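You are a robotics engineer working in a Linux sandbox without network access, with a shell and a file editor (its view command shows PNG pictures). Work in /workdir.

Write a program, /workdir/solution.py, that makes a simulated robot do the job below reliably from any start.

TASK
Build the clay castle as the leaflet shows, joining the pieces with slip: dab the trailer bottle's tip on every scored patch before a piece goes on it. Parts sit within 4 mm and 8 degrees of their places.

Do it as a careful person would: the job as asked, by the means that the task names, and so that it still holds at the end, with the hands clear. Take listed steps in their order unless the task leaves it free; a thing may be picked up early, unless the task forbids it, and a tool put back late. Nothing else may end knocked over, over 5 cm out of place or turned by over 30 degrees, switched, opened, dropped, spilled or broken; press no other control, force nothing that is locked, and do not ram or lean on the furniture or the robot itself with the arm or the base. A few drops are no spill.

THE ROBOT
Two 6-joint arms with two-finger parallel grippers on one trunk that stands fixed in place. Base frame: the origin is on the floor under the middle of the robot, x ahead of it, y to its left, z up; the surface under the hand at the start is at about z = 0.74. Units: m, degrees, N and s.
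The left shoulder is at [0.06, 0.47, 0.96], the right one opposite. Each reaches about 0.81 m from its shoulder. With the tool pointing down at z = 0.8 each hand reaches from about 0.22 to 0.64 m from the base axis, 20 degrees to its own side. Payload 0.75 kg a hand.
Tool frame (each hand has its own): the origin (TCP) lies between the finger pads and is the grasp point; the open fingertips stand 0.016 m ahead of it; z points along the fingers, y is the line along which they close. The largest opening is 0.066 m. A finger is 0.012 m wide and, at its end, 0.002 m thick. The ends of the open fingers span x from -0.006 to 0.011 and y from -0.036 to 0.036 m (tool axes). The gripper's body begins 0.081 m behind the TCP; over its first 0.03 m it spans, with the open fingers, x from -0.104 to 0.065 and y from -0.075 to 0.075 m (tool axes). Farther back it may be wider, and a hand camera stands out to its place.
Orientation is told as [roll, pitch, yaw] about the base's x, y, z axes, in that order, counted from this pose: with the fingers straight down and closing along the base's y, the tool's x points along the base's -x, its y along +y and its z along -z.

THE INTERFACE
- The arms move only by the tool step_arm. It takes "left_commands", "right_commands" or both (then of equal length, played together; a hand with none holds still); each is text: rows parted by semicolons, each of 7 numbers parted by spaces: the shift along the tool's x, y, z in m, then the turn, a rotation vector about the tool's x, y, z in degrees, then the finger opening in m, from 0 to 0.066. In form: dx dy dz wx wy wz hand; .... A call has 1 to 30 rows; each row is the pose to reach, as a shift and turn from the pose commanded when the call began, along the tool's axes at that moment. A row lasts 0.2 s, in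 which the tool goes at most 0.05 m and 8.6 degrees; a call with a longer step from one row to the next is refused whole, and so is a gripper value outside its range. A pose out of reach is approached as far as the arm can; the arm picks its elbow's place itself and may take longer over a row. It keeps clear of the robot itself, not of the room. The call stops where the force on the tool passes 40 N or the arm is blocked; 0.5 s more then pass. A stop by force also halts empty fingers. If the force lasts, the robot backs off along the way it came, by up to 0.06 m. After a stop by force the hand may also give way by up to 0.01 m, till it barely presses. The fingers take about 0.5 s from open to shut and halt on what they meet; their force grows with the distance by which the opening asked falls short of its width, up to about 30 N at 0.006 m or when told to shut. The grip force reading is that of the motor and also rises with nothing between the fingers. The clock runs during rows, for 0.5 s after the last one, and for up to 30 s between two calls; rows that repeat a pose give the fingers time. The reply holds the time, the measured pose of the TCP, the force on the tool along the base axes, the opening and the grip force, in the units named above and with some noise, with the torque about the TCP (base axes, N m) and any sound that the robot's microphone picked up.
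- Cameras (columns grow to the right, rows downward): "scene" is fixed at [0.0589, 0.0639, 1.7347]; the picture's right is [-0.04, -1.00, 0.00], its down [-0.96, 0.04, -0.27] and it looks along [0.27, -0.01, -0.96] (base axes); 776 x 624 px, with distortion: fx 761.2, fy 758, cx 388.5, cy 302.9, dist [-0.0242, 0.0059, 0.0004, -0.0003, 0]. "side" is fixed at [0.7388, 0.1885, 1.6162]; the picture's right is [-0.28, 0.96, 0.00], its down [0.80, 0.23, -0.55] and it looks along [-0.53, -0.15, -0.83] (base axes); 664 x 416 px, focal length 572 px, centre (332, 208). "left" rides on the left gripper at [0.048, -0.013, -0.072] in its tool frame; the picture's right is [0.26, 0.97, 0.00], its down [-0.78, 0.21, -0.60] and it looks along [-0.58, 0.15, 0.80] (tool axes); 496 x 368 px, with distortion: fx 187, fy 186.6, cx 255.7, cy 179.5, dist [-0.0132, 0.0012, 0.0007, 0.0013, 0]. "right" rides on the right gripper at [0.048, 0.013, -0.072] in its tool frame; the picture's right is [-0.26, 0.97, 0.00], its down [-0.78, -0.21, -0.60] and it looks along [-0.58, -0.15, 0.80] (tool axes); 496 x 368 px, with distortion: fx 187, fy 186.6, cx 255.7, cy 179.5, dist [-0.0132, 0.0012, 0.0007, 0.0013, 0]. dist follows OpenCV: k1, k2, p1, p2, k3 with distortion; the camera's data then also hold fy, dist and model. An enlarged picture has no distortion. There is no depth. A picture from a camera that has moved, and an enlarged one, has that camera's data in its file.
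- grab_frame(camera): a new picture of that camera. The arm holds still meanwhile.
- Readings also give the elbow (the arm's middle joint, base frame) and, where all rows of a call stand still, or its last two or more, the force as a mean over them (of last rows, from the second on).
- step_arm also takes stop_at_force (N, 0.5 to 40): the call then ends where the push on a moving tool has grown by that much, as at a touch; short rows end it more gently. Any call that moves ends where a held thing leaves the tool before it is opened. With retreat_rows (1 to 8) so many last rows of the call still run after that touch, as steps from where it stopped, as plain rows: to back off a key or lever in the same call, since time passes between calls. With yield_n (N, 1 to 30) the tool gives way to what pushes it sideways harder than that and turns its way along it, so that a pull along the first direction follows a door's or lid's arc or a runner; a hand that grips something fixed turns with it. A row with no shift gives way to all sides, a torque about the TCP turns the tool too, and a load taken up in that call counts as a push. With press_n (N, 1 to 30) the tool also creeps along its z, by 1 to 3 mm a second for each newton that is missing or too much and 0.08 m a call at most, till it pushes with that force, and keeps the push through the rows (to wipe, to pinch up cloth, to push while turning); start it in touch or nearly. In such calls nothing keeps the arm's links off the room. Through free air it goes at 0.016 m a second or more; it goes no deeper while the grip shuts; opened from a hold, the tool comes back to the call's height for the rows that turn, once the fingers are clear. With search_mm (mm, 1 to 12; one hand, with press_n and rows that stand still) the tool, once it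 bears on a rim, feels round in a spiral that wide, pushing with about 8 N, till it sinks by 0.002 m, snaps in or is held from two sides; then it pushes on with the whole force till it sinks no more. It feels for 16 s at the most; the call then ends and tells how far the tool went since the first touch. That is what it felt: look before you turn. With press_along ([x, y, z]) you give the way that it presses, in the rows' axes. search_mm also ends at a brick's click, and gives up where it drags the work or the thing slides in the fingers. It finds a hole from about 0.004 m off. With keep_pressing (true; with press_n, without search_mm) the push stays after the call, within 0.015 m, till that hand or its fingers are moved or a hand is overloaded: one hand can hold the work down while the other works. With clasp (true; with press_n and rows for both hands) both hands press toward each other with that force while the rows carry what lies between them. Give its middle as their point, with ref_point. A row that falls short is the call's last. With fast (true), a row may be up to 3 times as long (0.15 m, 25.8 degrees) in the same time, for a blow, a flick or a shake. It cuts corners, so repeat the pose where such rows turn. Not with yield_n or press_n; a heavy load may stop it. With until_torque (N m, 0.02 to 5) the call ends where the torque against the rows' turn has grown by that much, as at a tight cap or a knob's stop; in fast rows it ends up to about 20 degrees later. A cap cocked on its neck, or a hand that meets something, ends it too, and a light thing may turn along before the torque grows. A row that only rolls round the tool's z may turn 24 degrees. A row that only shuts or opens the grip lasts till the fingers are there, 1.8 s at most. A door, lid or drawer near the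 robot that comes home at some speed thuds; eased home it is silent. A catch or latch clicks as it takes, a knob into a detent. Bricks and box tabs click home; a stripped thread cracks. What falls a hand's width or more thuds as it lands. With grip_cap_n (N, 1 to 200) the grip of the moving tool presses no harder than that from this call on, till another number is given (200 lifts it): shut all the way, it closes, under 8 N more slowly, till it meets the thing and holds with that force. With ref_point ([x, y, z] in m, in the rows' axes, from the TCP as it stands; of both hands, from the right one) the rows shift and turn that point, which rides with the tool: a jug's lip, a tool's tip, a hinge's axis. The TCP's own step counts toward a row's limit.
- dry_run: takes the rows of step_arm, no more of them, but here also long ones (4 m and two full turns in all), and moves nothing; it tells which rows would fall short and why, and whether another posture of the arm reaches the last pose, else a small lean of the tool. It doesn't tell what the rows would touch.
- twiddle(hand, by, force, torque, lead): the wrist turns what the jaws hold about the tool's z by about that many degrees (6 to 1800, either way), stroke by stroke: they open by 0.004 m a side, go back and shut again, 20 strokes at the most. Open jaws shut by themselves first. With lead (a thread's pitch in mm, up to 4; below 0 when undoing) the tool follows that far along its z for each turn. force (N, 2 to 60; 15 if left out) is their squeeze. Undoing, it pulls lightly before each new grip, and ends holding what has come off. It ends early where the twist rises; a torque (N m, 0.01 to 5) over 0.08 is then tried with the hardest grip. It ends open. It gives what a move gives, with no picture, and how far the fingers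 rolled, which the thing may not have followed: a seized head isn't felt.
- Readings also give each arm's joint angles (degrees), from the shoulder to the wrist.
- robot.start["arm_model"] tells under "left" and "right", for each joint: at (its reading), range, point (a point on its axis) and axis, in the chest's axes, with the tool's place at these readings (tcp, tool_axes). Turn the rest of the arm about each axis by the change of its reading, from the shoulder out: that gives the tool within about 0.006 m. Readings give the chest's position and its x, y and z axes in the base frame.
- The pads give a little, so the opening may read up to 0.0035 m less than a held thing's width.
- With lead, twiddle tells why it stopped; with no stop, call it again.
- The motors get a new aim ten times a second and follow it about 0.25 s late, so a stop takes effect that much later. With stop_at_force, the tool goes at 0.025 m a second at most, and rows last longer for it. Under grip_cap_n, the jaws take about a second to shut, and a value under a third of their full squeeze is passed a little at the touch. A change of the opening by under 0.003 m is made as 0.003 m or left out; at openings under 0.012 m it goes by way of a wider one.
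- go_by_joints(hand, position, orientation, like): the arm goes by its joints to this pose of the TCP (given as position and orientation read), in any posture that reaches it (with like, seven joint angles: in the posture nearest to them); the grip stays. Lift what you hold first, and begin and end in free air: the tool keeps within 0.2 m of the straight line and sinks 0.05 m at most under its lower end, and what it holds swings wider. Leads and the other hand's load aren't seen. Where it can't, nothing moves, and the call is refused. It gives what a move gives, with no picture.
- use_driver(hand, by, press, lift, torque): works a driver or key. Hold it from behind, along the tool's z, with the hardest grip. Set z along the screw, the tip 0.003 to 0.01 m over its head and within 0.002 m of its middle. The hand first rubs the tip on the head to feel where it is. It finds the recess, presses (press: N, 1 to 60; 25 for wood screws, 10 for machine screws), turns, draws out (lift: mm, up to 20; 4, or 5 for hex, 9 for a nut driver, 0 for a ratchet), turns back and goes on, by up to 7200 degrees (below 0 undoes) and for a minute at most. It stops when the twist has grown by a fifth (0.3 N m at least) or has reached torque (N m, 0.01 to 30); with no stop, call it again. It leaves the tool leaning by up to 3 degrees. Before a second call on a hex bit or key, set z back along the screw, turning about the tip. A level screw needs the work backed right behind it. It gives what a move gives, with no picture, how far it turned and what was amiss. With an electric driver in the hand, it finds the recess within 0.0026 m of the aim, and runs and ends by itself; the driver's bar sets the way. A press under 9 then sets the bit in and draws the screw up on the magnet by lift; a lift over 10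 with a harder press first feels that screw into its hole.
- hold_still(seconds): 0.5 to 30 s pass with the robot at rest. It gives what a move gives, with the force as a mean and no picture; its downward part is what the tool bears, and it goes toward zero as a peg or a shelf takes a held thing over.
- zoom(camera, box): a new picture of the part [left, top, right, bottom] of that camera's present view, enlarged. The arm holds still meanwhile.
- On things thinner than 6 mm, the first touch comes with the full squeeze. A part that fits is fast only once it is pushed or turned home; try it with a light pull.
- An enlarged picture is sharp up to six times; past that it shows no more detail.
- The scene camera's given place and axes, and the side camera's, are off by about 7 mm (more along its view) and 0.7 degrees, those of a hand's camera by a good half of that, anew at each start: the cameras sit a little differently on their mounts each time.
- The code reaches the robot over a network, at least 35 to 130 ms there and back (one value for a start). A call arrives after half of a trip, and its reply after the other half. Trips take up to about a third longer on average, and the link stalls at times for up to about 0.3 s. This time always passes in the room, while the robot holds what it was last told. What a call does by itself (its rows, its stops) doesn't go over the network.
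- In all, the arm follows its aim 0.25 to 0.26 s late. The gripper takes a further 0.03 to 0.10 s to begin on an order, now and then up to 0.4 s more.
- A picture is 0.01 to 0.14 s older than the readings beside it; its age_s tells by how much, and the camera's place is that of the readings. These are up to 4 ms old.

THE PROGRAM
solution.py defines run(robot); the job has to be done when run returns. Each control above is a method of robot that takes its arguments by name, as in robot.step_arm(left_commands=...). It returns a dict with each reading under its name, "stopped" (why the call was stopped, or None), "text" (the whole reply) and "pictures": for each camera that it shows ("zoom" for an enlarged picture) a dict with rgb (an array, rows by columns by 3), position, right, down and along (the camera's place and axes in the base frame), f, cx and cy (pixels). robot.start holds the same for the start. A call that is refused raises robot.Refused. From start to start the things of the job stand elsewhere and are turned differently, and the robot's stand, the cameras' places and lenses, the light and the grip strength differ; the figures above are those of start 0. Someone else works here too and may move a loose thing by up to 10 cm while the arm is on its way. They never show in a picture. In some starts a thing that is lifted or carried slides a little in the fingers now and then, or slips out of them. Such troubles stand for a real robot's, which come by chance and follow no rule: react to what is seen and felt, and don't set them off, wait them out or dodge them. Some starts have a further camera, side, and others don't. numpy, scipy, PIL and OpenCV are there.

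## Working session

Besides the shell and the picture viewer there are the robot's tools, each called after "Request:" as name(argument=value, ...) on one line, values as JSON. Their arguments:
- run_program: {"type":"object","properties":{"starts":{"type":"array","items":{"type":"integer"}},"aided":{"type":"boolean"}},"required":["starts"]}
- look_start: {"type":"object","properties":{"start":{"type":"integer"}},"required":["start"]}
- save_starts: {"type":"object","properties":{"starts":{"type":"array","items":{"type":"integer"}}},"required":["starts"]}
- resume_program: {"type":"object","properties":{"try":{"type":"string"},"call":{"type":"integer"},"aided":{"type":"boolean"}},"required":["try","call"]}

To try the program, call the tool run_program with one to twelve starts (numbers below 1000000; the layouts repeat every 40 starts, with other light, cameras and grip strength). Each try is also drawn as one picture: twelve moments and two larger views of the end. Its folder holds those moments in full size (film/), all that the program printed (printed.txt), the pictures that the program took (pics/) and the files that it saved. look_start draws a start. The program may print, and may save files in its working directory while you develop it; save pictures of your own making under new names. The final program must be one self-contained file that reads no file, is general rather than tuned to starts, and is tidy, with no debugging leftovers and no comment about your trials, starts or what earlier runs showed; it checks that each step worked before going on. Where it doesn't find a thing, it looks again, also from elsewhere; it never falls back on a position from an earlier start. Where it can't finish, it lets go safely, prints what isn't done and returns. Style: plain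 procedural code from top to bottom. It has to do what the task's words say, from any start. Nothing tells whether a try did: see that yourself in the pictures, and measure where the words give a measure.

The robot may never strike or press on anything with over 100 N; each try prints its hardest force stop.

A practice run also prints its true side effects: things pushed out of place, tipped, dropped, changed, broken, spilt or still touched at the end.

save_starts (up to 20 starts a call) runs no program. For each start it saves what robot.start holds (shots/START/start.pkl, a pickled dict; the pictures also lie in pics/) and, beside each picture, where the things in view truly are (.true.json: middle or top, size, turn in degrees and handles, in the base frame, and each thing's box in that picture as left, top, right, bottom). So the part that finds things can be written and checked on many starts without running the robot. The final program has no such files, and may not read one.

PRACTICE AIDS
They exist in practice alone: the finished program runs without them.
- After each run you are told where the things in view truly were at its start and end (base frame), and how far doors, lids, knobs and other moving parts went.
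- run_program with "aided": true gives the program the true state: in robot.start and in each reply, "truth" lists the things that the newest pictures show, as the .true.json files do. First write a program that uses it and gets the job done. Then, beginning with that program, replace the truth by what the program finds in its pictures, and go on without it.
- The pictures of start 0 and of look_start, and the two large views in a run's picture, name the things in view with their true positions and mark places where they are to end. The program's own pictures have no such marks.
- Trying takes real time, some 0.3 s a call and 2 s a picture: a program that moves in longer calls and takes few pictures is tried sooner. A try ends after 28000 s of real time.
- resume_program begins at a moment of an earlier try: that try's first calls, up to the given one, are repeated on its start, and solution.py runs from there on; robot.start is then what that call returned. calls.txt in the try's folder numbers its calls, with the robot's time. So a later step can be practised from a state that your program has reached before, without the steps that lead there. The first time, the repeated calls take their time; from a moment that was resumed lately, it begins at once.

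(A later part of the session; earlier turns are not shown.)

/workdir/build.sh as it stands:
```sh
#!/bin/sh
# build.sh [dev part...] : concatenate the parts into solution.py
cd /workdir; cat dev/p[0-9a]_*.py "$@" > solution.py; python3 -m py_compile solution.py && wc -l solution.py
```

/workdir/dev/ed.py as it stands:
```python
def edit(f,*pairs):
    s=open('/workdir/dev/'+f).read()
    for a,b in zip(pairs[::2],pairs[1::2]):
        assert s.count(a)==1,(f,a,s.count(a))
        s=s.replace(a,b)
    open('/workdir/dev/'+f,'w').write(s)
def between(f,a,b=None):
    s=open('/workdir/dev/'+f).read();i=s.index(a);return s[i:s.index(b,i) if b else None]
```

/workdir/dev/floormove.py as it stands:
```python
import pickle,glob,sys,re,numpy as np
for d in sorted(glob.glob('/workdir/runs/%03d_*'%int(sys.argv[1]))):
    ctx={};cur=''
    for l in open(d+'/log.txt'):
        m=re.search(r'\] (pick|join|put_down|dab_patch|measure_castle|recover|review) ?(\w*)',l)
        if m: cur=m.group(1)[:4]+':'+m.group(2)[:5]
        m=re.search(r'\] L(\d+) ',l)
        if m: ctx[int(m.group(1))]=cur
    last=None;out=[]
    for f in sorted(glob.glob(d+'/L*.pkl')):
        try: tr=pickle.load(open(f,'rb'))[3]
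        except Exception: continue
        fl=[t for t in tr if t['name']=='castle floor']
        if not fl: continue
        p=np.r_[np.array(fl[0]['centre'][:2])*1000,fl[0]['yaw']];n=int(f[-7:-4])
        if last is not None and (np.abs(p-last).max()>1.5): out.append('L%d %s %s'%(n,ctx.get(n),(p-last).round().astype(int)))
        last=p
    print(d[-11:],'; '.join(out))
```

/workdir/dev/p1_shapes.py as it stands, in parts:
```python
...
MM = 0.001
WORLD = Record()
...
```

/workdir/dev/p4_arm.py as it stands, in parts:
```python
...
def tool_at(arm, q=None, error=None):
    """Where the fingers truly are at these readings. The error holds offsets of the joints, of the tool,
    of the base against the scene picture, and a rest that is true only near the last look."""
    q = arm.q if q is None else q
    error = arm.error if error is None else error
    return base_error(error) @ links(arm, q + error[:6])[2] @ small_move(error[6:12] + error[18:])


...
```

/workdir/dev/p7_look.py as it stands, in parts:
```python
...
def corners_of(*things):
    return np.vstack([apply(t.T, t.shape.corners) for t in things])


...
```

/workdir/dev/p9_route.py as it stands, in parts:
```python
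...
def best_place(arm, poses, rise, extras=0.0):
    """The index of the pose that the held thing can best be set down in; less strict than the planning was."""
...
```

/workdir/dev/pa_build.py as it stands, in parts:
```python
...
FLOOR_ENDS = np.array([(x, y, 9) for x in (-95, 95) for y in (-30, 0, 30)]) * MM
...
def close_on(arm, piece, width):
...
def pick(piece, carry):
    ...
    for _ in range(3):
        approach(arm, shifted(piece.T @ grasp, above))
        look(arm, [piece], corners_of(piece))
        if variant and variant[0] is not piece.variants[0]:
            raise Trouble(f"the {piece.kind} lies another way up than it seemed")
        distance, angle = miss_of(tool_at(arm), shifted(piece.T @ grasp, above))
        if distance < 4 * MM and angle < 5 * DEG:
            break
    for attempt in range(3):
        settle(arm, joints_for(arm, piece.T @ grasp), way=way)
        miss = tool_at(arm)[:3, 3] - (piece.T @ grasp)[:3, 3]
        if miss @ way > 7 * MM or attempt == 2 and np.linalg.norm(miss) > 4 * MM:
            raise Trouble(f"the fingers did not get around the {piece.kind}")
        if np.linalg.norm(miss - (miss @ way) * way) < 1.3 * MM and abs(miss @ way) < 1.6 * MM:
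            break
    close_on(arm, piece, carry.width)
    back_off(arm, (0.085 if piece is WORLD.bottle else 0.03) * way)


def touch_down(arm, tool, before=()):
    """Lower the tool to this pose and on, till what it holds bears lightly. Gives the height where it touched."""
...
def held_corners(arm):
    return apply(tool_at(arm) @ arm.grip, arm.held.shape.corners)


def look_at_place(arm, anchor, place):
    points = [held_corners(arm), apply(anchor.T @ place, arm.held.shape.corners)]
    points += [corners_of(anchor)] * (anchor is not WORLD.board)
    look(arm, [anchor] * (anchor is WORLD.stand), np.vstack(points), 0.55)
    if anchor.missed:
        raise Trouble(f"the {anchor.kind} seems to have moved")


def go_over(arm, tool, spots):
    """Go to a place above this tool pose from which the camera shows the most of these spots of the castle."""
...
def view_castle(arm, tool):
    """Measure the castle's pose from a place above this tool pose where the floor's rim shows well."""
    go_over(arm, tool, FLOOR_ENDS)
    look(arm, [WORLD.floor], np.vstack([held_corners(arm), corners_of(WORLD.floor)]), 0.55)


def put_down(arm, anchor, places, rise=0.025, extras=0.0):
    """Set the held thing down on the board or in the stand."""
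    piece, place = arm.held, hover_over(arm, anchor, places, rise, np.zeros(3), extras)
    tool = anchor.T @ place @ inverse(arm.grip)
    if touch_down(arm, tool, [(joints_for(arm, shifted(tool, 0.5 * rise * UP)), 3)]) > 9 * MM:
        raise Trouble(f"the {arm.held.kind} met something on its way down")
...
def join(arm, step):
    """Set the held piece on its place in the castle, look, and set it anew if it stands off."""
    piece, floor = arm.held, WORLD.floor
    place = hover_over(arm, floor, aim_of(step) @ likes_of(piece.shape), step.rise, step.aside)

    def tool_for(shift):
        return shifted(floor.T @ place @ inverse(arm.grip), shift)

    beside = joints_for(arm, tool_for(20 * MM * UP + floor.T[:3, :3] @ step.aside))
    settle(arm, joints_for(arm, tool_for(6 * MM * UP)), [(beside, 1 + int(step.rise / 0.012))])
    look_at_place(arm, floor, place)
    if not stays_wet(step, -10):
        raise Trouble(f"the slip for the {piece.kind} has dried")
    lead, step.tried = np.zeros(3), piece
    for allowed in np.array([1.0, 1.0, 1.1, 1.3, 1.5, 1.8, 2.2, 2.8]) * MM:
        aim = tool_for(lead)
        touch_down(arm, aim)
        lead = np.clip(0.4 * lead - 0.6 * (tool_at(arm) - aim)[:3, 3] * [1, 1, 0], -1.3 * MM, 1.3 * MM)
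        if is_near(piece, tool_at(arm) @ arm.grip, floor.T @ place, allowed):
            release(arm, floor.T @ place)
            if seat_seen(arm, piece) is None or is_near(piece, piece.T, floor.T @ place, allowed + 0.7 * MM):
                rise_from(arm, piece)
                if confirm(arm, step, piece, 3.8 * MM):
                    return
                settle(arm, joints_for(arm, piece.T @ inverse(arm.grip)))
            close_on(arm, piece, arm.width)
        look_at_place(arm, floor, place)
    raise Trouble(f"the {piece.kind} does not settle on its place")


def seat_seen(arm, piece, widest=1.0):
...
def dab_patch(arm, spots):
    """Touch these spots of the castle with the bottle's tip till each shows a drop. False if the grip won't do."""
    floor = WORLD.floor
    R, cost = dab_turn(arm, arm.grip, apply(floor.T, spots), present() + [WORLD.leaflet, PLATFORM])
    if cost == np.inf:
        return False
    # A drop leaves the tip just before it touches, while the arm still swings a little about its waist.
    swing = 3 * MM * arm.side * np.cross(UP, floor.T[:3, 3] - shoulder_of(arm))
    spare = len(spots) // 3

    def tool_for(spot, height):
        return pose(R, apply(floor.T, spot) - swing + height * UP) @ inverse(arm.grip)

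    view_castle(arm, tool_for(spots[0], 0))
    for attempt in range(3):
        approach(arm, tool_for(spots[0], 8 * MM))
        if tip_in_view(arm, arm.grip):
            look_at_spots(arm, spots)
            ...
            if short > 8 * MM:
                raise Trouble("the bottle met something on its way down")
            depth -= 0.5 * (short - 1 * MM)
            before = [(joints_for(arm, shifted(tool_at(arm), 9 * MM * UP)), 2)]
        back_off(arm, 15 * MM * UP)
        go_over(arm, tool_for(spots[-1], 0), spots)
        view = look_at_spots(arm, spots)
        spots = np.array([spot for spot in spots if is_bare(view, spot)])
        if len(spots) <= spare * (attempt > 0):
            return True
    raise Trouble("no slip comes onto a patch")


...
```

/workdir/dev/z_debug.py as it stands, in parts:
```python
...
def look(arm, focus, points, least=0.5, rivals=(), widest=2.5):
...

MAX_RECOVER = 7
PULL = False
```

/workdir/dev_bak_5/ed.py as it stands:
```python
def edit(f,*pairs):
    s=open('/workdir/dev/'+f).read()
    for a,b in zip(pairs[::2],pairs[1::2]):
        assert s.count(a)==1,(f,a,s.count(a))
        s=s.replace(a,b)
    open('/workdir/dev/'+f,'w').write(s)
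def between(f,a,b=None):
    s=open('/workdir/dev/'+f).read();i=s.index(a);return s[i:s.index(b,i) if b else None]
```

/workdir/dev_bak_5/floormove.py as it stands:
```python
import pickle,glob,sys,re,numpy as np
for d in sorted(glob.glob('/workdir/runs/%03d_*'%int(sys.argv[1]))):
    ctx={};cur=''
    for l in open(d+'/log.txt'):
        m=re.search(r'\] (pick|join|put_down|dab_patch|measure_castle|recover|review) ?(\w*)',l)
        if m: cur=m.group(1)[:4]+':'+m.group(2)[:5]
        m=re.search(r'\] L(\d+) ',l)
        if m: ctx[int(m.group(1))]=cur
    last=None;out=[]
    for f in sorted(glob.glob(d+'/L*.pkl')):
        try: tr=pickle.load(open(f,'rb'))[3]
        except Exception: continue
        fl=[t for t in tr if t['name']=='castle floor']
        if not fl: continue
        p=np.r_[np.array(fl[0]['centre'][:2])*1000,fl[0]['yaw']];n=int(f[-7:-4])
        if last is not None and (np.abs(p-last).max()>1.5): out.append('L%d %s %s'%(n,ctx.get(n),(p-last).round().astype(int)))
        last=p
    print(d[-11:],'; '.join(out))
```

```bash
cd /workdir/dev; cp -r ../dev ../dev_bak_6 2>/dev/null; python3 - <<'EOF'
from ed import *
edit('pa_build.py',
'''    go_over(arm, tool, FLOOR_ENDS)
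    look(arm, [WORLD.floor], np.vstack([held_corners(arm), corners_of(WORLD.floor)]), 0.55)
''',
'''    go_over(arm, tool, FLOOR_ENDS)
    floor, points = WORLD.floor, np.vstack([held_corners(arm), corners_of(WORLD.floor)])
    try:
        look(arm, [floor], points, 0.55)
    except Trouble:
        if floor.seen > 25 and floor.match < 0.6:
            raise
        look(arm, [], points, 0.9)
''',
'''    """Measure the castle's pose from a place above this tool pose where the floor's rim shows well."""
''',
'''    """Measure the castle's pose from a place above this tool pose where the floor's rim shows well.
    If the load hides too much of it, the things around it serve as marks."""
''',
'''    for attempt in range(3):
        place = places[best_place(arm, anchor.T @ places, rise, extras)]
        above''',
'''    grip = None
    for attempt in range(3):
        if grip is not arm.first_grip:
            grip, place = arm.first_grip, places[best_place(arm, anchor.T @ places, rise, extras)]
        above''',
'''    spare = len(spots) // 3
''','''    count = len(spots)
''',
'''        if len(spots) <= spare * (attempt > 0):
            return True
''',
'''        if len(spots) <= (0, count // 2, count - 1)[attempt]:
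            return True
''')
EOF
cd ..; ./build.sh; cd dev; export OMP_NUM_THREADS=1; python3 floormove.py 41
```

```text
2400 solution.py
41_start112 
41_start120 
41_start145 
041_start41 L48 join:short [-2 -1  0]
041_start55 L91 join:roof [-3 -1  0]; L93 join:roof [-2 -1  0]; L95 join:roof [-2 -1  1]
041_start58 L48 join:short [-2  1  0]; L50 join:short [-2  1  0]; L97 join:roof [-3 -1  0]; L98 join:roof [-4 -1  0]; L100 join:roof [-2  0  0]; L102 join:roof [-2 -1  0]; L104 join:roof [-2 -2  1]; L106 join:roof [-3 -2  0]
041_start63 
041_start73 
041_start74 L61 join:short [2 0 0]; L159 join:spire [-1  2 -1]
041_start76 L31 join:windo [-2  1  0]
```

```bash
cd /workdir/runs/041_start58; grep -n "L9[3-9] \|L10[0-9] " log.txt | head -3; awk '/join roof/{f=1} f{print; n++} n>48{exit}' log.txt | cut -c1-210
```

```text
256:[  513 c298 p109] L93 r q0.71/0.90 0.1s tool[-0.1 -0.4 -1. ][ 0. -0. 0.] held(625)[-0. -0.  0.1][ 0. -0.1 0. ] true-mine [ 0.6 -0.2  1. ]
258:[  516 c300 p110] L94 r q0.69/0.86 0.1s tool[-0.  0.1 1. ][-0. -0. -0.1] held(613)[-0. 0. 0.][-0. -0. -0.] true-mine [0.6 0.3 0.2]
260:[  519 c302 p111] L95 r q0.69/0.94 0.1s tool[ 0.  0.2 -0.5][-0.  0.1 0. ] held(597)[ 0. -0.1 0. ][ 0.1 -0.  0. ] true-mine [ 0.8 -0.2  0.9]
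[  506 c294 p107] join roof
[  511 c296 p108] L92 r q0.73/0.70 0.1s tool[-0.  0.3 0.6][-0.2 -0.2 -0.1] floor(213,0.72,0.68)[-0. -0.6 -0. ][ 0.1 0. -0.2] held(657)[0. 0. 0.4][-0.2 -0.1 0.1] true-mine [-0.   0.   0.4]
[  513 c297 p108]     settle miss [-1.3 -3.8 -6.2][-1.4 0.4 -0.8] F [-5.8, -5.1, -0.1]
[  513 c298 p109] L93 r q0.71/0.90 0.1s tool[-0.1 -0.4 -1. ][ 0. -0. 0.] held(625)[-0. -0.  0.1][ 0. -0.1 0. ] true-mine [ 0.6 -0.2  1. ]
[  516 c299 p109]     settle miss [ 0.6 -0.2 -1.7][-0.1 0.1 -0.4] F [2.6, 2.1, 0.6]
[  516 c300 p110] L94 r q0.69/0.86 0.1s tool[-0.  0.1 1. ][-0. -0. -0.1] held(613)[-0. 0. 0.][-0. -0. -0.] true-mine [0.6 0.3 0.2]
[  519 c301 p110]     settle miss [ 2.2 -0.8 2.2][-0. -0.3 0.1] F [-1.2, -1.4, 1.5]
[  519 c302 p111] L95 r q0.69/0.94 0.1s tool[ 0.  0.2 -0.5][-0.  0.1 0. ] held(597)[ 0. -0.1 0. ][ 0.1 -0.  0. ] true-mine [ 0.8 -0.2  0.9]
[  521 c303 p111]     settle touch miss [1.8 0.1 2.6][ 0.1 -0.4 0.2] F [0.5, -2.3, 4.0]
[  521 c303 p111]   touch_down -> 0.1 0.0s
[  521 c304 p112] L96 r q0.66/0.97 0.3s tool[-0. -0.1 0.2][ 0. 0. -0.] held(593)[-0. -0. 0.][-0.1 0.1 0.1] true-mine [0.4 0.3 0.3]
[  523 c305 p112]     settle touch miss [-0.1 -1.4 3. ][-0.3 0.2 0.4] F [0.8, -1.8, 7.3]
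[  523 c305 p112]   touch_down -> 0.5 0.0s
[  523 c306 p113] L97 r q0.65/0.95 0.3s tool[ 1.7 0.7 -0.1][ 0. -0.2 -0.1] held(604)[-0.1 -0.  0.1][ 0.2 -0.4 -0. ] true-mine [ 0.2 -0.7  0.2]
[  526 c307 p113]     settle touch miss [-0.4 -1.3 3. ][-0.2 0.3 0.3] F [-4.1, -5.0, 6.4]
[  526 c307 p113]   touch_down -> 0.5 0.0s
[  528 c309 p113]     fingers 66.0 -> 66.0
[  528 c310 p114] L98 r q0.65 0.4s tool[ 0.2 0. -0.1][-0.  0.1 -0. ] roof(471,0.67,0.51)[-0.5 -0.1 0. ][0. 0. 0.1] floor(183,0.79,0.66)[-3.5 -0.6 -0. ][-0. -0.1 0.2] true-mine [0.1 0.1 0.5]
[  530 c311 p114]     fingers 0.0 -> 57.3
[  530 c312 p115] L99 r q0.63/0.99 0.2s tool[-0.3 -0.1 -0.1][-0. 0. 0.] held(584)[-0.3 -0.1 -0. ][ 0.4 -0. -0. ] true-mine [ 0.   0.  -0.6]
[  532 c313 p115]     settle touch miss [ 0.4 -1.3 2.5][-0.1 0.4 0.4] F [0.1, -1.4, 6.8]
[  532 c313 p115]   touch_down -> 0.0 0.0s
[  534 c315 p115]     fingers 66.0 -> 66.0
[  534 c316 p116] L100 r q0.67 0.4s tool[0. 0. 0.][ 0. -0. -0.] roof(470,0.69,0.53)[ 0.1 -0.  0. ][ 0.  0.1 -0. ] floor(184,0.77,0.63)[-2. -0.4 -0.1][-0. -0.  0.2] true-mine [-0.1 -0.   0.5]
[  536 c317 p116]     fingers 0.0 -> 57.3
[  536 c318 p117] L101 r q0.62/1.00 0.3s tool[-0.2 0. -0. ][-0. 0. 0.] held(598)[-0. -0.2 -0.1][ 0.5 0.1 -0. ] true-mine [-0.1 -0.   0.4]
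[  538 c319 p117]     settle touch miss [ 1.4 -1.7 2.5][-0.1 0.2 0.2] F [2.4, -0.9, 8.7]
[  538 c319 p117]   touch_down -> -0.0 0.0s
[  540 c321 p117]     fingers 66.0 -> 66.0
[  540 c322 p118] L102 r q0.65 0.4s tool[-0.1 0.1 0. ][-0. -0. 0.] roof(469,0.67,0.49)[-0.1 0.2 0. ][0. 0.1 0.1] floor(182,0.81,0.71)[-1.5 -0.7 -0. ][-0. -0.  0.4] true-mine [-0.2 -0.4  0.5]
[  542 c323 p118]     fingers 0.0 -> 57.3
[  542 c324 p119] L103 r q0.61/0.99 0.3s tool[-0.1 0. -0. ][-0. 0. 0.] held(586)[-0. -0.1 -0. ][ 0.3 0.1 -0.1] true-mine [ 0.8 -0.4  0.5]
[  545 c325 p119]     settle touch miss [ 1.2 -1.9 2.3][-0.2 0.4 0.3] F [0.4, -2.8, 7.3]
[  545 c325 p119]   touch_down -> -0.2 0.0s
[  546 c327 p119]     fingers 66.0 -> 66.0
[  546 c328 p120] L104 r q0.66 0.3s tool[0.1 0.1 0.1][-0. -0.1 0. ] roof(473,0.68,0.52)[0.1 0.1 0. ][0. 0.1 0.2] floor(203,0.82,0.68)[-2.4 -1. -0. ][-0.  0.  0.4] true-mine [-0.2  0.5  0.5]
[  548 c329 p120]     fingers 0.0 -> 57.3
[  548 c330 p121] L105 r q0.61/0.99 0.3s tool[-0.1 -0. -0. ][ 0. 0. -0.] held(588)[ 0. -0.1 -0.1][ 0.3 0. -0. ] true-mine [-0.1  0.6  0.4]
[  550 c331 p121]     settle touch miss [ 1. -2.9 2.4][-0.2 0.5 0.3] F [1.4, -1.8, 8.2]
[  550 c331 p121]   touch_down -> -0.1 0.0s
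[  552 c333 p121]     fingers 66.0 -> 66.0
[  552 c334 p122] L106 r q0.68 0.2s tool[0.1 0.3 0. ][ 0. -0.1 -0. ] roof(473,0.70,0.58)[0.2 0.3 0. ][0. 0.1 0.1] floor(204,0.82,0.66)[-2.6 -1.9 -0. ][-0.  0.  0.4] true-mine [-0.2  0.4  0.5]
[  554 c336 p123] L107 r q0.61 0.3s tool[-0.3 -0.2 0. ][-0. 0. 0.] roof(397,0.63,0.33)[-0.4 0. -0. ][-0. 0. -0.] floor(88,0.83,0.68)[-0.4 0. -0. ][-0. -0.  0.1] true-mine [-0.1  0.4  0.5]
[  554 c336 p123] measure_castle -1
[  558 c338 p124] L108 r q0.82 0.1s tool[-1.  0.2 -0.7][-0.1 -0.1 -0. ] floor(839,0.84,0.81)[-0.4 -0.4 -0. ][0.1 0.1 0.3]
[  558 c338 p124]    seats true-mine  win -0.7 -0.4 sho -1.3 -0.3 sho -1.0 -0.2 gat -1.1 -0.9 roo -0.8 -0.2
[  558 c338 p124] measure_castle 1
[  563 c340 p125] L109 r q0.77 0.1s tool[-0.8 -0.9 1.3][ 0.1 -0.1 -0. ] floor(471,0.79,0.71)[-0.3 1. -0. ][0. 0. 0.]
[  563 c340 p125]    seats true-mine  win -0.7 -0.4 sho -1.3 -0.3 sho -0.8 -0.2 gat -0.5 -0.9 roo -0.7 -0.2
```

```bash
cd /workdir/dev; python3 - <<'EOF'
from ed import *
edit('pa_build.py',
'''        aim = tool_for(lead)
        touch_down(arm, aim)
        lead = np.clip(0.4 * lead - 0.6 * (tool_at(arm) - aim)[:3, 3] * [1, 1, 0], -1.3 * MM, 1.3 * MM)
''',
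'''        touch_down(arm, tool_for(lead))
''',
'''            close_on(arm, piece, arm.width)
        look_at_place(arm, floor, place)
''',
'''            close_on(arm, piece, arm.width)
        look_at_place(arm, floor, place)
        miss = (tool_at(arm) @ arm.grip - floor.T @ place)[:3, 3] * [1, 1, 0]
        lead = np.clip(lead - 0.6 * miss, -allowed - 0.3 * MM, allowed + 0.3 * MM)
''')
EOF
cd ..; ls runs/041_start58 | grep -v "^L[0-9]\|^P[0-9]\|^W[0-9]"; cat dev/score.py; cat runs/041_start58/printed.txt | head; ls runs/003* runs/*start47* -d
```

```text
Wend.pkl
calls.txt
end.pkl
fault.txt
film
film.png
log.txt
pics
printed.txt
solution.py
import sys,glob,pickle,numpy as np
np.set_printoptions(precision=1,suppress=True,linewidth=220)
W={'window wall':[(0,22,90)],'gate wall':[(0,-22,90)],'short wall':[(-37,0,0),(37,0,0)],'battlement roof':[(0,0,90)],'square turret':[(0,0,0)],'pyramid spire':[(0,0,0)],'round tower':[(-68.3,0,0),(68.3,0,0)],'cone roof':[(-68.3,0,0),(68.3,0,0)]}
Z={'window wall':33,'gate wall':33,'short wall':33,'battlement roof':70,'square turret':85,'pyramid spire':116,'round tower':40,'cone roof':96}
def score(truth):
    f=[t for t in truth if t['name']=='castle floor'][0];a=np.radians(f['yaw']);R=np.array([[np.cos(a),-np.sin(a),0],[np.sin(a),np.cos(a),0],[0,0,1]]);out=[]
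    for t in truth:
        if t['name'] in W:
            p=(np.array(t['centre'])-f['centre'])@R*1000+[0,-6.5,0]
            x,y,_=min(W[t['name']],key=lambda w:abs(w[0]-p[0]));e=p-[x,y,Z[t['name']]]
            turn=(t['yaw']-f['yaw']+45)%90-45 if t['name'] not in('round tower','cone roof') else 0
            out.append((t['name'].split()[0][:4],e,turn,t['tilt']))
    return out
if __name__=='__main__':
  for d in sorted(sum([glob.glob('/workdir/runs/%03d_*'%int(r)) for r in sys.argv[1:]],[])):
    if not glob.glob(d+"/L*.pkl"): continue
    try: truth=pickle.load(open(d+'/end.pkl','rb'))
    except FileNotFoundError: truth=pickle.load(open(sorted(glob.glob(d+'/L*.pkl'))[-1],'rb'))[3]
    o=score(truth)
    print(d.split('/')[-1],len(o),'max %.1f mm %.0f deg tilt %.0f |'%(max(np.linalg.norm(e) for _,e,_,_ in o),max(abs(t) for _,_,t,_ in o),max(t for *_,t in o)),' '.join('%s(%.1f,%.1f,%.1f)'%(n,*e) for n,e,_,_ in o if np.linalg.norm(e)>1.8))
482 s: the right hand lost its hold
runs/003_start3
runs/021_start47
runs/022_start47
runs/025_start47
runs/028_start47
runs/032_start47
```

```bash
cd /workdir; sed -i 's/^MAX_RECOVER = 7/MAX_RECOVER = 12/' dev/z_debug.py; ./build.sh dev/z_debug.py
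```

```text
2700 solution.py
```

Request:
run_program(starts=[2001,2037,2039,2032,2018,2034,2010,2022])

```text
start 2001: the program ran to its end; ended at 1123 s after 650 calls; force stops 0; side effects: none; picture: runs/042_start2001/film.png
truly, at the start (base frame, m): castle floor middle [0.526, -0.135, 0.753], turned -90.0 degrees; gate wall middle [0.481, 0.055, 0.776], turned -90.0 degrees; window wall middle [0.553, 0.04, 0.776], turned -90.0 degrees; short wall middle [0.542, 0.105, 0.776], turned 178.0 degrees; round tower middle [0.508, 0.187, 0.783], turned -54.0 degrees; cone roof middle [0.412, -0.27, 0.769], turned -90.0 degrees; short wall middle [0.565, 0.161, 0.776], turned 30.0 degrees; round tower middle [0.399, 0.107, 0.783], turned -91.0 degrees; cone roof middle [0.371, -0.344, 0.769], turned -165.0 degrees; battlement roof middle [0.488, -0.306, 0.758], turned 93.0 degrees; square turret middle [0.442, -0.077, 0.762], turned -34.0 degrees; pyramid spire middle [0.42, -0.147, 0.765], turned 19.0 degrees; slip trailer bottle middle [0.502, -0.42, 0.829], turned -90.0 degrees; clay pieces board middle [0.473, -0.135, 0.744], turned -90.0 degrees; trailer stand middle [0.502, -0.42, 0.786], turned -90.0 degrees; wire scoring tool middle [0.623, 0.159, 0.746], turned -86.0 degrees
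truly, at the end (base frame, m): castle floor middle [0.519, -0.136, 0.753], turned -90.0 degrees; gate wall middle [0.502, -0.136, 0.786], turned -90.0 degrees; window wall middle [0.548, -0.134, 0.786], turned -90.0 degrees; short wall middle [0.524, -0.099, 0.786], turned -1.0 degrees; round tower middle [0.525, -0.068, 0.793], turned -160.0 degrees; cone roof middle [0.526, -0.067, 0.849], turned -3.0 degrees; short wall middle [0.524, -0.173, 0.786], turned -1.0 degrees; round tower middle [0.525, -0.204, 0.793], turned -58.0 degrees; cone roof middle [0.525, -0.202, 0.849], turned -123.0 degrees; battlement roof middle [0.525, -0.136, 0.823], turned 90.0 degrees; square turret middle [0.526, -0.136, 0.839], turned -89.0 degrees; pyramid spire middle [0.526, -0.135, 0.87], turned 0.0 degrees; slip trailer bottle middle [0.5, -0.421, 0.829], turned -99.0 degrees; trailer stand middle [0.502, -0.42, 0.786], turned -90.0 degrees; black engobe brush middle [0.618, 0.6, 0.746], turned -88.0 degrees
500 s: the right hand lost its hold
780 s: the right hand lost its hold

start 2037: the program ran to its end; ended at 1169 s after 654 calls; force stops 0; side effects: none; picture: runs/042_start2037/film.png
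truly, at the start (base frame, m): castle floor middle [0.476, 0.029, 0.753], turned -90.0 degrees; gate wall middle [0.43, 0.219, 0.776], turned -90.0 degrees; window wall middle [0.502, 0.204, 0.776], turned -90.0 degrees; short wall middle [0.388, 0.061, 0.776], turned 46.0 degrees; round tower middle [0.389, 0.194, 0.783], turned 72.0 degrees; cone roof middle [0.312, 0.195, 0.769], turned -64.0 degrees; short wall middle [0.373, 0.106, 0.776], turned 98.0 degrees; round tower middle [0.382, 0.278, 0.783], turned -136.0 degrees; cone roof middle [0.33, -0.212, 0.769], turned 1.0 degrees; battlement roof middle [0.334, -0.124, 0.758], turned 80.0 degrees; square turret middle [0.312, 0.126, 0.762], turned -50.0 degrees; pyramid spire middle [0.457, 0.307, 0.765], turned 93.0 degrees; clay pieces board middle [0.422, 0.029, 0.744], turned -90.0 degrees; slip trailer bottle middle [0.452, -0.256, 0.829], turned -90.0 degrees; trailer stand middle [0.452, -0.256, 0.786], turned -90.0 degrees; castle leaflet middle [0.672, 0.01, 0.873], turned -90.0 degrees
truly, at the end (base frame, m): castle floor middle [0.475, 0.03, 0.753], turned -90.0 degrees; gate wall middle [0.459, 0.03, 0.786], turned -90.0 degrees; window wall middle [0.505, 0.029, 0.786], turned 90.0 degrees; short wall middle [0.481, 0.067, 0.786], turned -1.0 degrees; round tower middle [0.482, 0.097, 0.794], turned -62.0 degrees; cone roof middle [0.482, 0.099, 0.849], turned -108.0 degrees; short wall middle [0.481, -0.008, 0.786], turned 0.0 degrees; round tower middle [0.482, -0.038, 0.793], turned 29.0 degrees; cone roof middle [0.482, -0.039, 0.849], turned 173.0 degrees; battlement roof middle [0.483, 0.031, 0.824], turned 91.0 degrees; square turret middle [0.482, 0.031, 0.838], turned -90.0 degrees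; pyramid spire middle [0.482, 0.03, 0.87], turned 90.0 degrees; slip brush middle [0.568, 0.52, 0.746], turned -93.0 degrees; black engobe brush middle [0.568, 0.75, 0.746], turned -88.0 degrees; slip trailer bottle middle [0.452, -0.255, 0.829], turned -82.0 degrees; wooden spoon middle [0.612, 0.45, 0.747], turned -89.0 degrees
330 s: the left hand lost its hold
473 s: the left hand lost its hold
506 s: the left hand lost its hold
810 s: the left hand lost its hold
869 s: the left hand lost its hold

start 2039: the program ran to its end; ended at 988 s after 559 calls; force stops 0; side effects: none; picture: runs/042_start2039/film.png
truly, at the start (base frame, m): castle floor middle [0.418, -0.02, 0.753], turned -90.0 degrees; gate wall middle [0.373, 0.17, 0.776], turned -90.0 degrees; window wall middle [0.445, 0.155, 0.776], turned -90.0 degrees; short wall middle [0.273, 0.162, 0.776], turned 71.0 degrees; round tower middle [0.444, 0.244, 0.783], turned -67.0 degrees; cone roof middle [0.259, -0.117, 0.769], turned -92.0 degrees; short wall middle [0.272, 0.04, 0.776], turned -1.0 degrees; round tower middle [0.261, 0.224, 0.783], turned -52.0 degrees; cone roof middle [0.255, -0.215, 0.769], turned -122.0 degrees; battlement roof middle [0.423, -0.21, 0.758], turned -18.0 degrees; square turret middle [0.256, 0.1, 0.762], turned -139.0 degrees; pyramid spire middle [0.329, -0.016, 0.765], turned -87.0 degrees; slip trailer bottle middle [0.395, -0.305, 0.829], turned -90.0 degrees; trailer stand middle [0.395, -0.305, 0.786], turned -90.0 degrees; clay pieces board middle [0.365, -0.02, 0.744], turned -90.0 degrees; castle leaflet middle [0.622, -0.04, 0.873], turned -90.0 degrees
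truly, at the end (base frame, m): castle floor middle [0.417, -0.019, 0.753], turned -90.0 degrees; gate wall middle [0.401, -0.017, 0.786], turned 90.0 degrees; window wall middle [0.447, -0.018, 0.786], turned 91.0 degrees; short wall middle [0.423, -0.055, 0.786], turned -1.0 degrees; round tower middle [0.424, 0.048, 0.793], turned 144.0 degrees; cone roof middle [0.423, 0.049, 0.849], turned -152.0 degrees; short wall middle [0.424, 0.018, 0.786], turned 180.0 degrees; round tower middle [0.423, -0.086, 0.794], turned -54.0 degrees; cone roof middle [0.424, -0.086, 0.849], turned 162.0 degrees; battlement roof middle [0.424, -0.018, 0.824], turned 89.0 degrees; square turret middle [0.424, -0.018, 0.839], turned -91.0 degrees; pyramid spire middle [0.425, -0.019, 0.87], turned -91.0 degrees; slip trailer bottle middle [0.396, -0.307, 0.829], turned -93.0 degrees; black engobe brush middle [0.518, 0.7, 0.746], turned -88.0 degrees; slip brush middle [0.518, 0.47, 0.746], turned -93.0 degrees; trailer stand middle [0.394, -0.306, 0.786], turned -91.0 degrees

start 2032: the program ran to its end; ended at 1319 s after 689 calls; force stops 0; side effects: none; picture: runs/042_start2032/film.png
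truly, at the start (base frame, m): castle floor middle [0.514, -0.026, 0.753], turned -176.0 degrees; gate wall middle [0.473, 0.12, 0.776], turned -90.0 degrees; window wall middle [0.545, 0.105, 0.776], turned -90.0 degrees; short wall middle [0.369, 0.126, 0.776], turned -161.0 degrees; round tower middle [0.521, 0.258, 0.783], turned 164.0 degrees; cone roof middle [0.377, -0.178, 0.769], turned -74.0 degrees; short wall middle [0.634, 0.193, 0.757], turned 97.0 degrees; round tower middle [0.416, 0.222, 0.783], turned -92.0 degrees; cone roof middle [0.497, -0.155, 0.769], turned 162.0 degrees; battlement roof middle [0.525, -0.248, 0.758], turned -90.0 degrees; square turret middle [0.377, 0.018, 0.762], turned -23.0 degrees; pyramid spire middle [0.421, -0.328, 0.765], turned -115.0 degrees; slip trailer bottle middle [0.495, -0.355, 0.829], turned -90.0 degrees; clay pieces board middle [0.465, -0.07, 0.744], turned -90.0 degrees; trailer stand middle [0.495, -0.355, 0.786], turned -90.0 degrees; wire scoring tool middle [0.626, 0.209, 0.746], turned -86.0 degrees
truly, at the end (base frame, m): castle floor middle [0.511, -0.024, 0.753], turned -175.0 degrees; gate wall middle [0.51, -0.005, 0.786], turned 6.0 degrees; window wall middle [0.513, -0.053, 0.786], turned -176.0 degrees; short wall middle [0.476, -0.033, 0.786], turned 95.0 degrees; round tower middle [0.581, -0.024, 0.793], turned -173.0 degrees; cone roof middle [0.443, -0.036, 0.849], turned -161.0 degrees; short wall middle [0.549, -0.025, 0.786], turned -86.0 degrees; round tower middle [0.444, -0.037, 0.794], turned -130.0 degrees; cone roof middle [0.581, -0.025, 0.85], turned 48.0 degrees; battlement roof middle [0.512, -0.03, 0.824], turned 5.0 degrees; square turret middle [0.511, -0.031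, 0.839], turned -85.0 degrees; pyramid spire middle [0.513, -0.031, 0.87], turned -85.0 degrees; slip trailer bottle middle [0.491, -0.356, 0.829], turned -90.0 degrees; trailer stand middle [0.492, -0.356, 0.786], turned -90.0 degrees; black engobe brush middle [0.618, 0.65, 0.746], turned -88.0 degrees

start 2018: the program ran to its end; ended at 1069 s after 568 calls; force stops 0; side effects: none; picture: runs/042_start2018/film.png
truly, at the start (base frame, m): castle floor middle [0.469, 0.03, 0.753], turned -90.0 degrees; gate wall middle [0.423, 0.22, 0.776], turned -90.0 degrees; window wall middle [0.495, 0.205, 0.776], turned -90.0 degrees; short wall middle [0.403, 0.355, 0.776], turned -150.0 degrees; round tower middle [0.308, 0.243, 0.783], turned 16.0 degrees; cone roof middle [0.364, -0.261, 0.769], turned 170.0 degrees; short wall middle [0.303, 0.091, 0.776], turned 89.0 degrees; round tower middle [0.339, 0.305, 0.783], turned -175.0 degrees; cone roof middle [0.304, -0.159, 0.769], turned 15.0 degrees; battlement roof middle [0.509, -0.128, 0.758], turned -170.0 degrees; square turret middle [0.411, -0.115, 0.762], turned -113.0 degrees; pyramid spire middle [0.399, -0.188, 0.765], turned 19.0 degrees; slip trailer bottle middle [0.445, -0.255, 0.829], turned -90.0 degrees; trailer stand middle [0.445, -0.255, 0.786], turned -90.0 degrees; clay pieces board middle [0.415, 0.03, 0.744], turned -90.0 degrees; wire scoring tool middle [0.573, 0.309, 0.746], turned -86.0 degrees
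truly, at the end (base frame, m): castle floor middle [0.46, 0.025, 0.753], turned -90.0 degrees; gate wall middle [0.445, 0.025, 0.786], turned -90.0 degrees; window wall middle [0.489, 0.026, 0.786], turned -89.0 degrees; short wall middle [0.467, -0.012, 0.786], turned 1.0 degrees; round tower middle [0.467, 0.093, 0.794], turned -132.0 degrees; cone roof middle [0.467, -0.042, 0.849], turned -69.0 degrees; short wall middle [0.467, 0.062, 0.786], turned -1.0 degrees; round tower middle [0.467, -0.042, 0.793], turned -160.0 degrees; cone roof middle [0.468, 0.093, 0.849], turned 15.0 degrees; battlement roof middle [0.467, 0.025, 0.823], turned -91.0 degrees; square turret middle [0.467, 0.024, 0.837], turned 0.0 degrees; pyramid spire middle [0.467, 0.025, 0.868], turned 178.0 degrees; slip brush middle [0.568, 0.52, 0.746], turned -93.0 degrees; black engobe brush middle [0.568, 0.75, 0.746], turned -88.0 degrees; slip trailer bottle middle [0.443, -0.26, 0.829], turned -83.0 degrees; trailer stand middle [0.443, -0.261, 0.786], turned -94.0 degrees
truly, parts that move: right table drawer slides from 0 (shut) to 320 (open) mm: 0 at the start, 0 to 0 on the way, 0 at the end

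start 2034: the program ran to its end; ended at 1054 s after 557 calls; force stops 0; side effects: none; picture: runs/042_start2034/film.png
truly, at the start (base frame, m): castle floor middle [0.518, -0.02, 0.753], turned -90.0 degrees; gate wall middle [0.473, 0.17, 0.776], turned -90.0 degrees; window wall middle [0.545, 0.155, 0.776], turned -90.0 degrees; short wall middle [0.356, -0.107, 0.776], turned 135.0 degrees; round tower middle [0.559, 0.235, 0.783], turned 126.0 degrees; cone roof middle [0.405, -0.155, 0.769], turned -90.0 degrees; short wall middle [0.467, -0.169, 0.776], turned 119.0 degrees; round tower middle [0.534, 0.304, 0.783], turned 167.0 degrees; cone roof middle [0.365, -0.251, 0.769], turned -159.0 degrees; battlement roof middle [0.543, -0.187, 0.758], turned -40.0 degrees; square turret middle [0.363, 0.254, 0.762], turned -22.0 degrees; pyramid spire middle [0.355, 0.19, 0.765], turned -73.0 degrees; slip trailer bottle middle [0.495, -0.305, 0.829], turned -90.0 degrees; clay pieces board middle [0.465, -0.02, 0.744], turned -90.0 degrees; trailer stand middle [0.495, -0.305, 0.786], turned -90.0 degrees; wire scoring tool middle [0.623, 0.259, 0.746], turned -86.0 degrees
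truly, at the end (base frame, m): castle floor middle [0.517, -0.02, 0.753], turned -90.0 degrees; gate wall middle [0.501, -0.019, 0.786], turned -90.0 degrees; window wall middle [0.547, -0.019, 0.786], turned -90.0 degrees; short wall middle [0.523, -0.057, 0.786], turned -1.0 degrees; round tower middle [0.524, 0.049, 0.794], turned -8.0 degrees; cone roof middle [0.524, 0.047, 0.849], turned -121.0 degrees; short wall middle [0.522, 0.017, 0.786], turned 179.0 degrees; round tower middle [0.524, -0.089, 0.794], turned 135.0 degrees; cone roof middle [0.525, -0.088, 0.849], turned -37.0 degrees; battlement roof middle [0.523, -0.02, 0.823], turned 90.0 degrees; square turret middle [0.524, -0.02, 0.838], turned 179.0 degrees; pyramid spire middle [0.524, -0.021, 0.869], turned 0.0 degrees; slip trailer bottle middle [0.494, -0.307, 0.829], turned -92.0 degrees; trailer stand middle [0.493, -0.306, 0.786], turned -91.0 degrees; black engobe brush middle [0.618, 0.7, 0.746], turned -88.0 degrees; slip brush middle [0.618, 0.47, 0.746], turned -93.0 degrees

start 2010: the program ran to its end; ended at 1415 s after 746 calls; force stops 0; side effects: castle tower1 is still touched; picture: runs/042_start2010/film.png
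truly, at the start (base frame, m): castle floor middle [0.523, -0.095, 0.753], turned -90.0 degrees; gate wall middle [0.478, 0.095, 0.776], turned -90.0 degrees; window wall middle [0.55, 0.08, 0.776], turned -90.0 degrees; short wall middle [0.522, 0.198, 0.776], turned 144.0 degrees; round tower middle [0.355, -0.045, 0.783], turned -95.0 degrees; cone roof middle [0.41, -0.184, 0.769], turned -13.0 degrees; short wall middle [0.45, 0.214, 0.776], turned -6.0 degrees; round tower middle [0.366, 0.061, 0.783], turned 162.0 degrees; cone roof middle [0.405, -0.405, 0.769], turned -70.0 degrees; battlement roof middle [0.509, -0.26, 0.758], turned 79.0 degrees; square turret middle [0.393, 0.151, 0.762], turned -45.0 degrees; pyramid spire middle [0.362, -0.117, 0.765], turned -58.0 degrees; clay pieces board middle [0.47, -0.095, 0.744], turned -90.0 degrees; slip trailer bottle middle [0.5, -0.38, 0.829], turned -90.0 degrees; trailer stand middle [0.5, -0.38, 0.786], turned -90.0 degrees; wire scoring tool middle [0.623, 0.159, 0.746], turned -86.0 degrees
truly, at the end (base frame, m): castle floor middle [0.521, -0.097, 0.753], turned -89.0 degrees; gate wall middle [0.506, -0.096, 0.786], turned -89.0 degrees; window wall middle [0.551, -0.095, 0.786], turned -89.0 degrees; short wall middle [0.526, -0.059, 0.786], turned 0.0 degrees; round tower middle [0.527, -0.029, 0.794], turned -154.0 degrees; cone roof middle [0.41, -0.183, 0.769], turned -13.0 degrees; short wall middle [0.528, -0.134, 0.786], turned -179.0 degrees; round tower middle [0.167, 0.064, 0.084], turned -9.0 degrees; cone roof middle [0.405, -0.404, 0.769], turned -70.0 degrees; battlement roof middle [0.528, -0.096, 0.823], turned -89.0 degrees; square turret middle [0.528, -0.095, 0.838],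 turned -89.0 degrees; pyramid spire middle [0.528, -0.095, 0.869], turned -89.0 degrees; wire scoring tool middle [0.623, 0.159, 0.746], turned -86.0 degrees; large clay slab middle [0.778, 0.205, 0.756], turned -85.0 degrees; castle leaflet middle [0.722, -0.14, 0.873], turned -90.0 degrees; wooden spoon middle [0.662, 0.3, 0.747], turned -89.0 degrees
truly, parts that move: left table drawer slides from 0 (shut) to 320 (open) mm: 0 at the start, 0 to 0 on the way, 0 at the end; right table drawer slides from 0 (shut) to 320 (open) mm: 0 at the start, 0 to 0 on the way, 0 at the end
902 s: the right hand lost its hold
943 s: the tower is not where it seemed to lie
988 s: the tower is not where it seemed to lie
1032 s: the tower is not where it seemed to lie
1076 s: the tower is not where it seemed to lie
1123 s: the tower is not where it seemed to lie
1167 s: the tower is not where it seemed to lie
1227 s: the tower is not where it seemed to lie
1270 s: the tower is not where it seemed to lie
1314 s: the tower is not where it seemed to lie
1372 s: the tower is not where it seemed to lie
1415 s: the tower is not where it seemed to lie

start 2022: the program ran to its end; ended at 1038 s after 574 calls; force stops 0; side effects: none; picture: runs/042_start2022/film.png
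truly, at the start (base frame, m): castle floor middle [0.418, -0.12, 0.753], turned -90.0 degrees; gate wall middle [0.373, 0.07, 0.776], turned -90.0 degrees; window wall middle [0.445, 0.055, 0.776], turned -90.0 degrees; short wall middle [0.344, -0.036, 0.776], turned -96.0 degrees; round tower middle [0.539, 0.088, 0.759], turned 87.0 degrees; cone roof middle [0.254, -0.316, 0.769], turned 75.0 degrees; short wall middle [0.405, 0.203, 0.776], turned -57.0 degrees; round tower middle [0.473, 0.153, 0.783], turned -116.0 degrees; cone roof middle [0.309, -0.412, 0.769], turned -33.0 degrees; battlement roof middle [0.425, -0.298, 0.758], turned -90.0 degrees; square turret middle [0.315, -0.121, 0.762], turned -4.0 degrees; pyramid spire middle [0.254, -0.158, 0.765], turned 84.0 degrees; slip trailer bottle middle [0.395, -0.405, 0.829], turned -90.0 degrees; clay pieces board middle [0.365, -0.12, 0.744], turned -90.0 degrees; trailer stand middle [0.395, -0.405, 0.786], turned -90.0 degrees; castle leaflet middle [0.622, -0.14, 0.873], turned -90.0 degrees
truly, at the end (base frame, m): castle floor middle [0.412, -0.123, 0.753], turned -89.0 degrees; gate wall middle [0.397, -0.123, 0.786], turned -90.0 degrees; window wall middle [0.441, -0.123, 0.786], turned -89.0 degrees; short wall middle [0.419, -0.085, 0.786], turned -1.0 degrees; round tower middle [0.418, -0.054, 0.794], turned 51.0 degrees; cone roof middle [0.419, -0.054, 0.849], turned 15.0 degrees; short wall middle [0.421, -0.16, 0.787], turned 0.0 degrees; round tower middle [0.421, -0.19, 0.793], turned -84.0 degrees; cone roof middle [0.42, -0.191, 0.849], turned 103.0 degrees; battlement roof middle [0.42, -0.123, 0.824], turned -90.0 degrees; square turret middle [0.419, -0.123, 0.838],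 turned 1.0 degrees; pyramid spire middle [0.419, -0.123, 0.869], turned 91.0 degrees; slip trailer bottle middle [0.392, -0.406, 0.829], turned -90.0 degrees; trailer stand middle [0.394, -0.405, 0.786], turned -90.0 degrees; slip brush middle [0.518, 0.37, 0.746], turned -93.0 degrees
```

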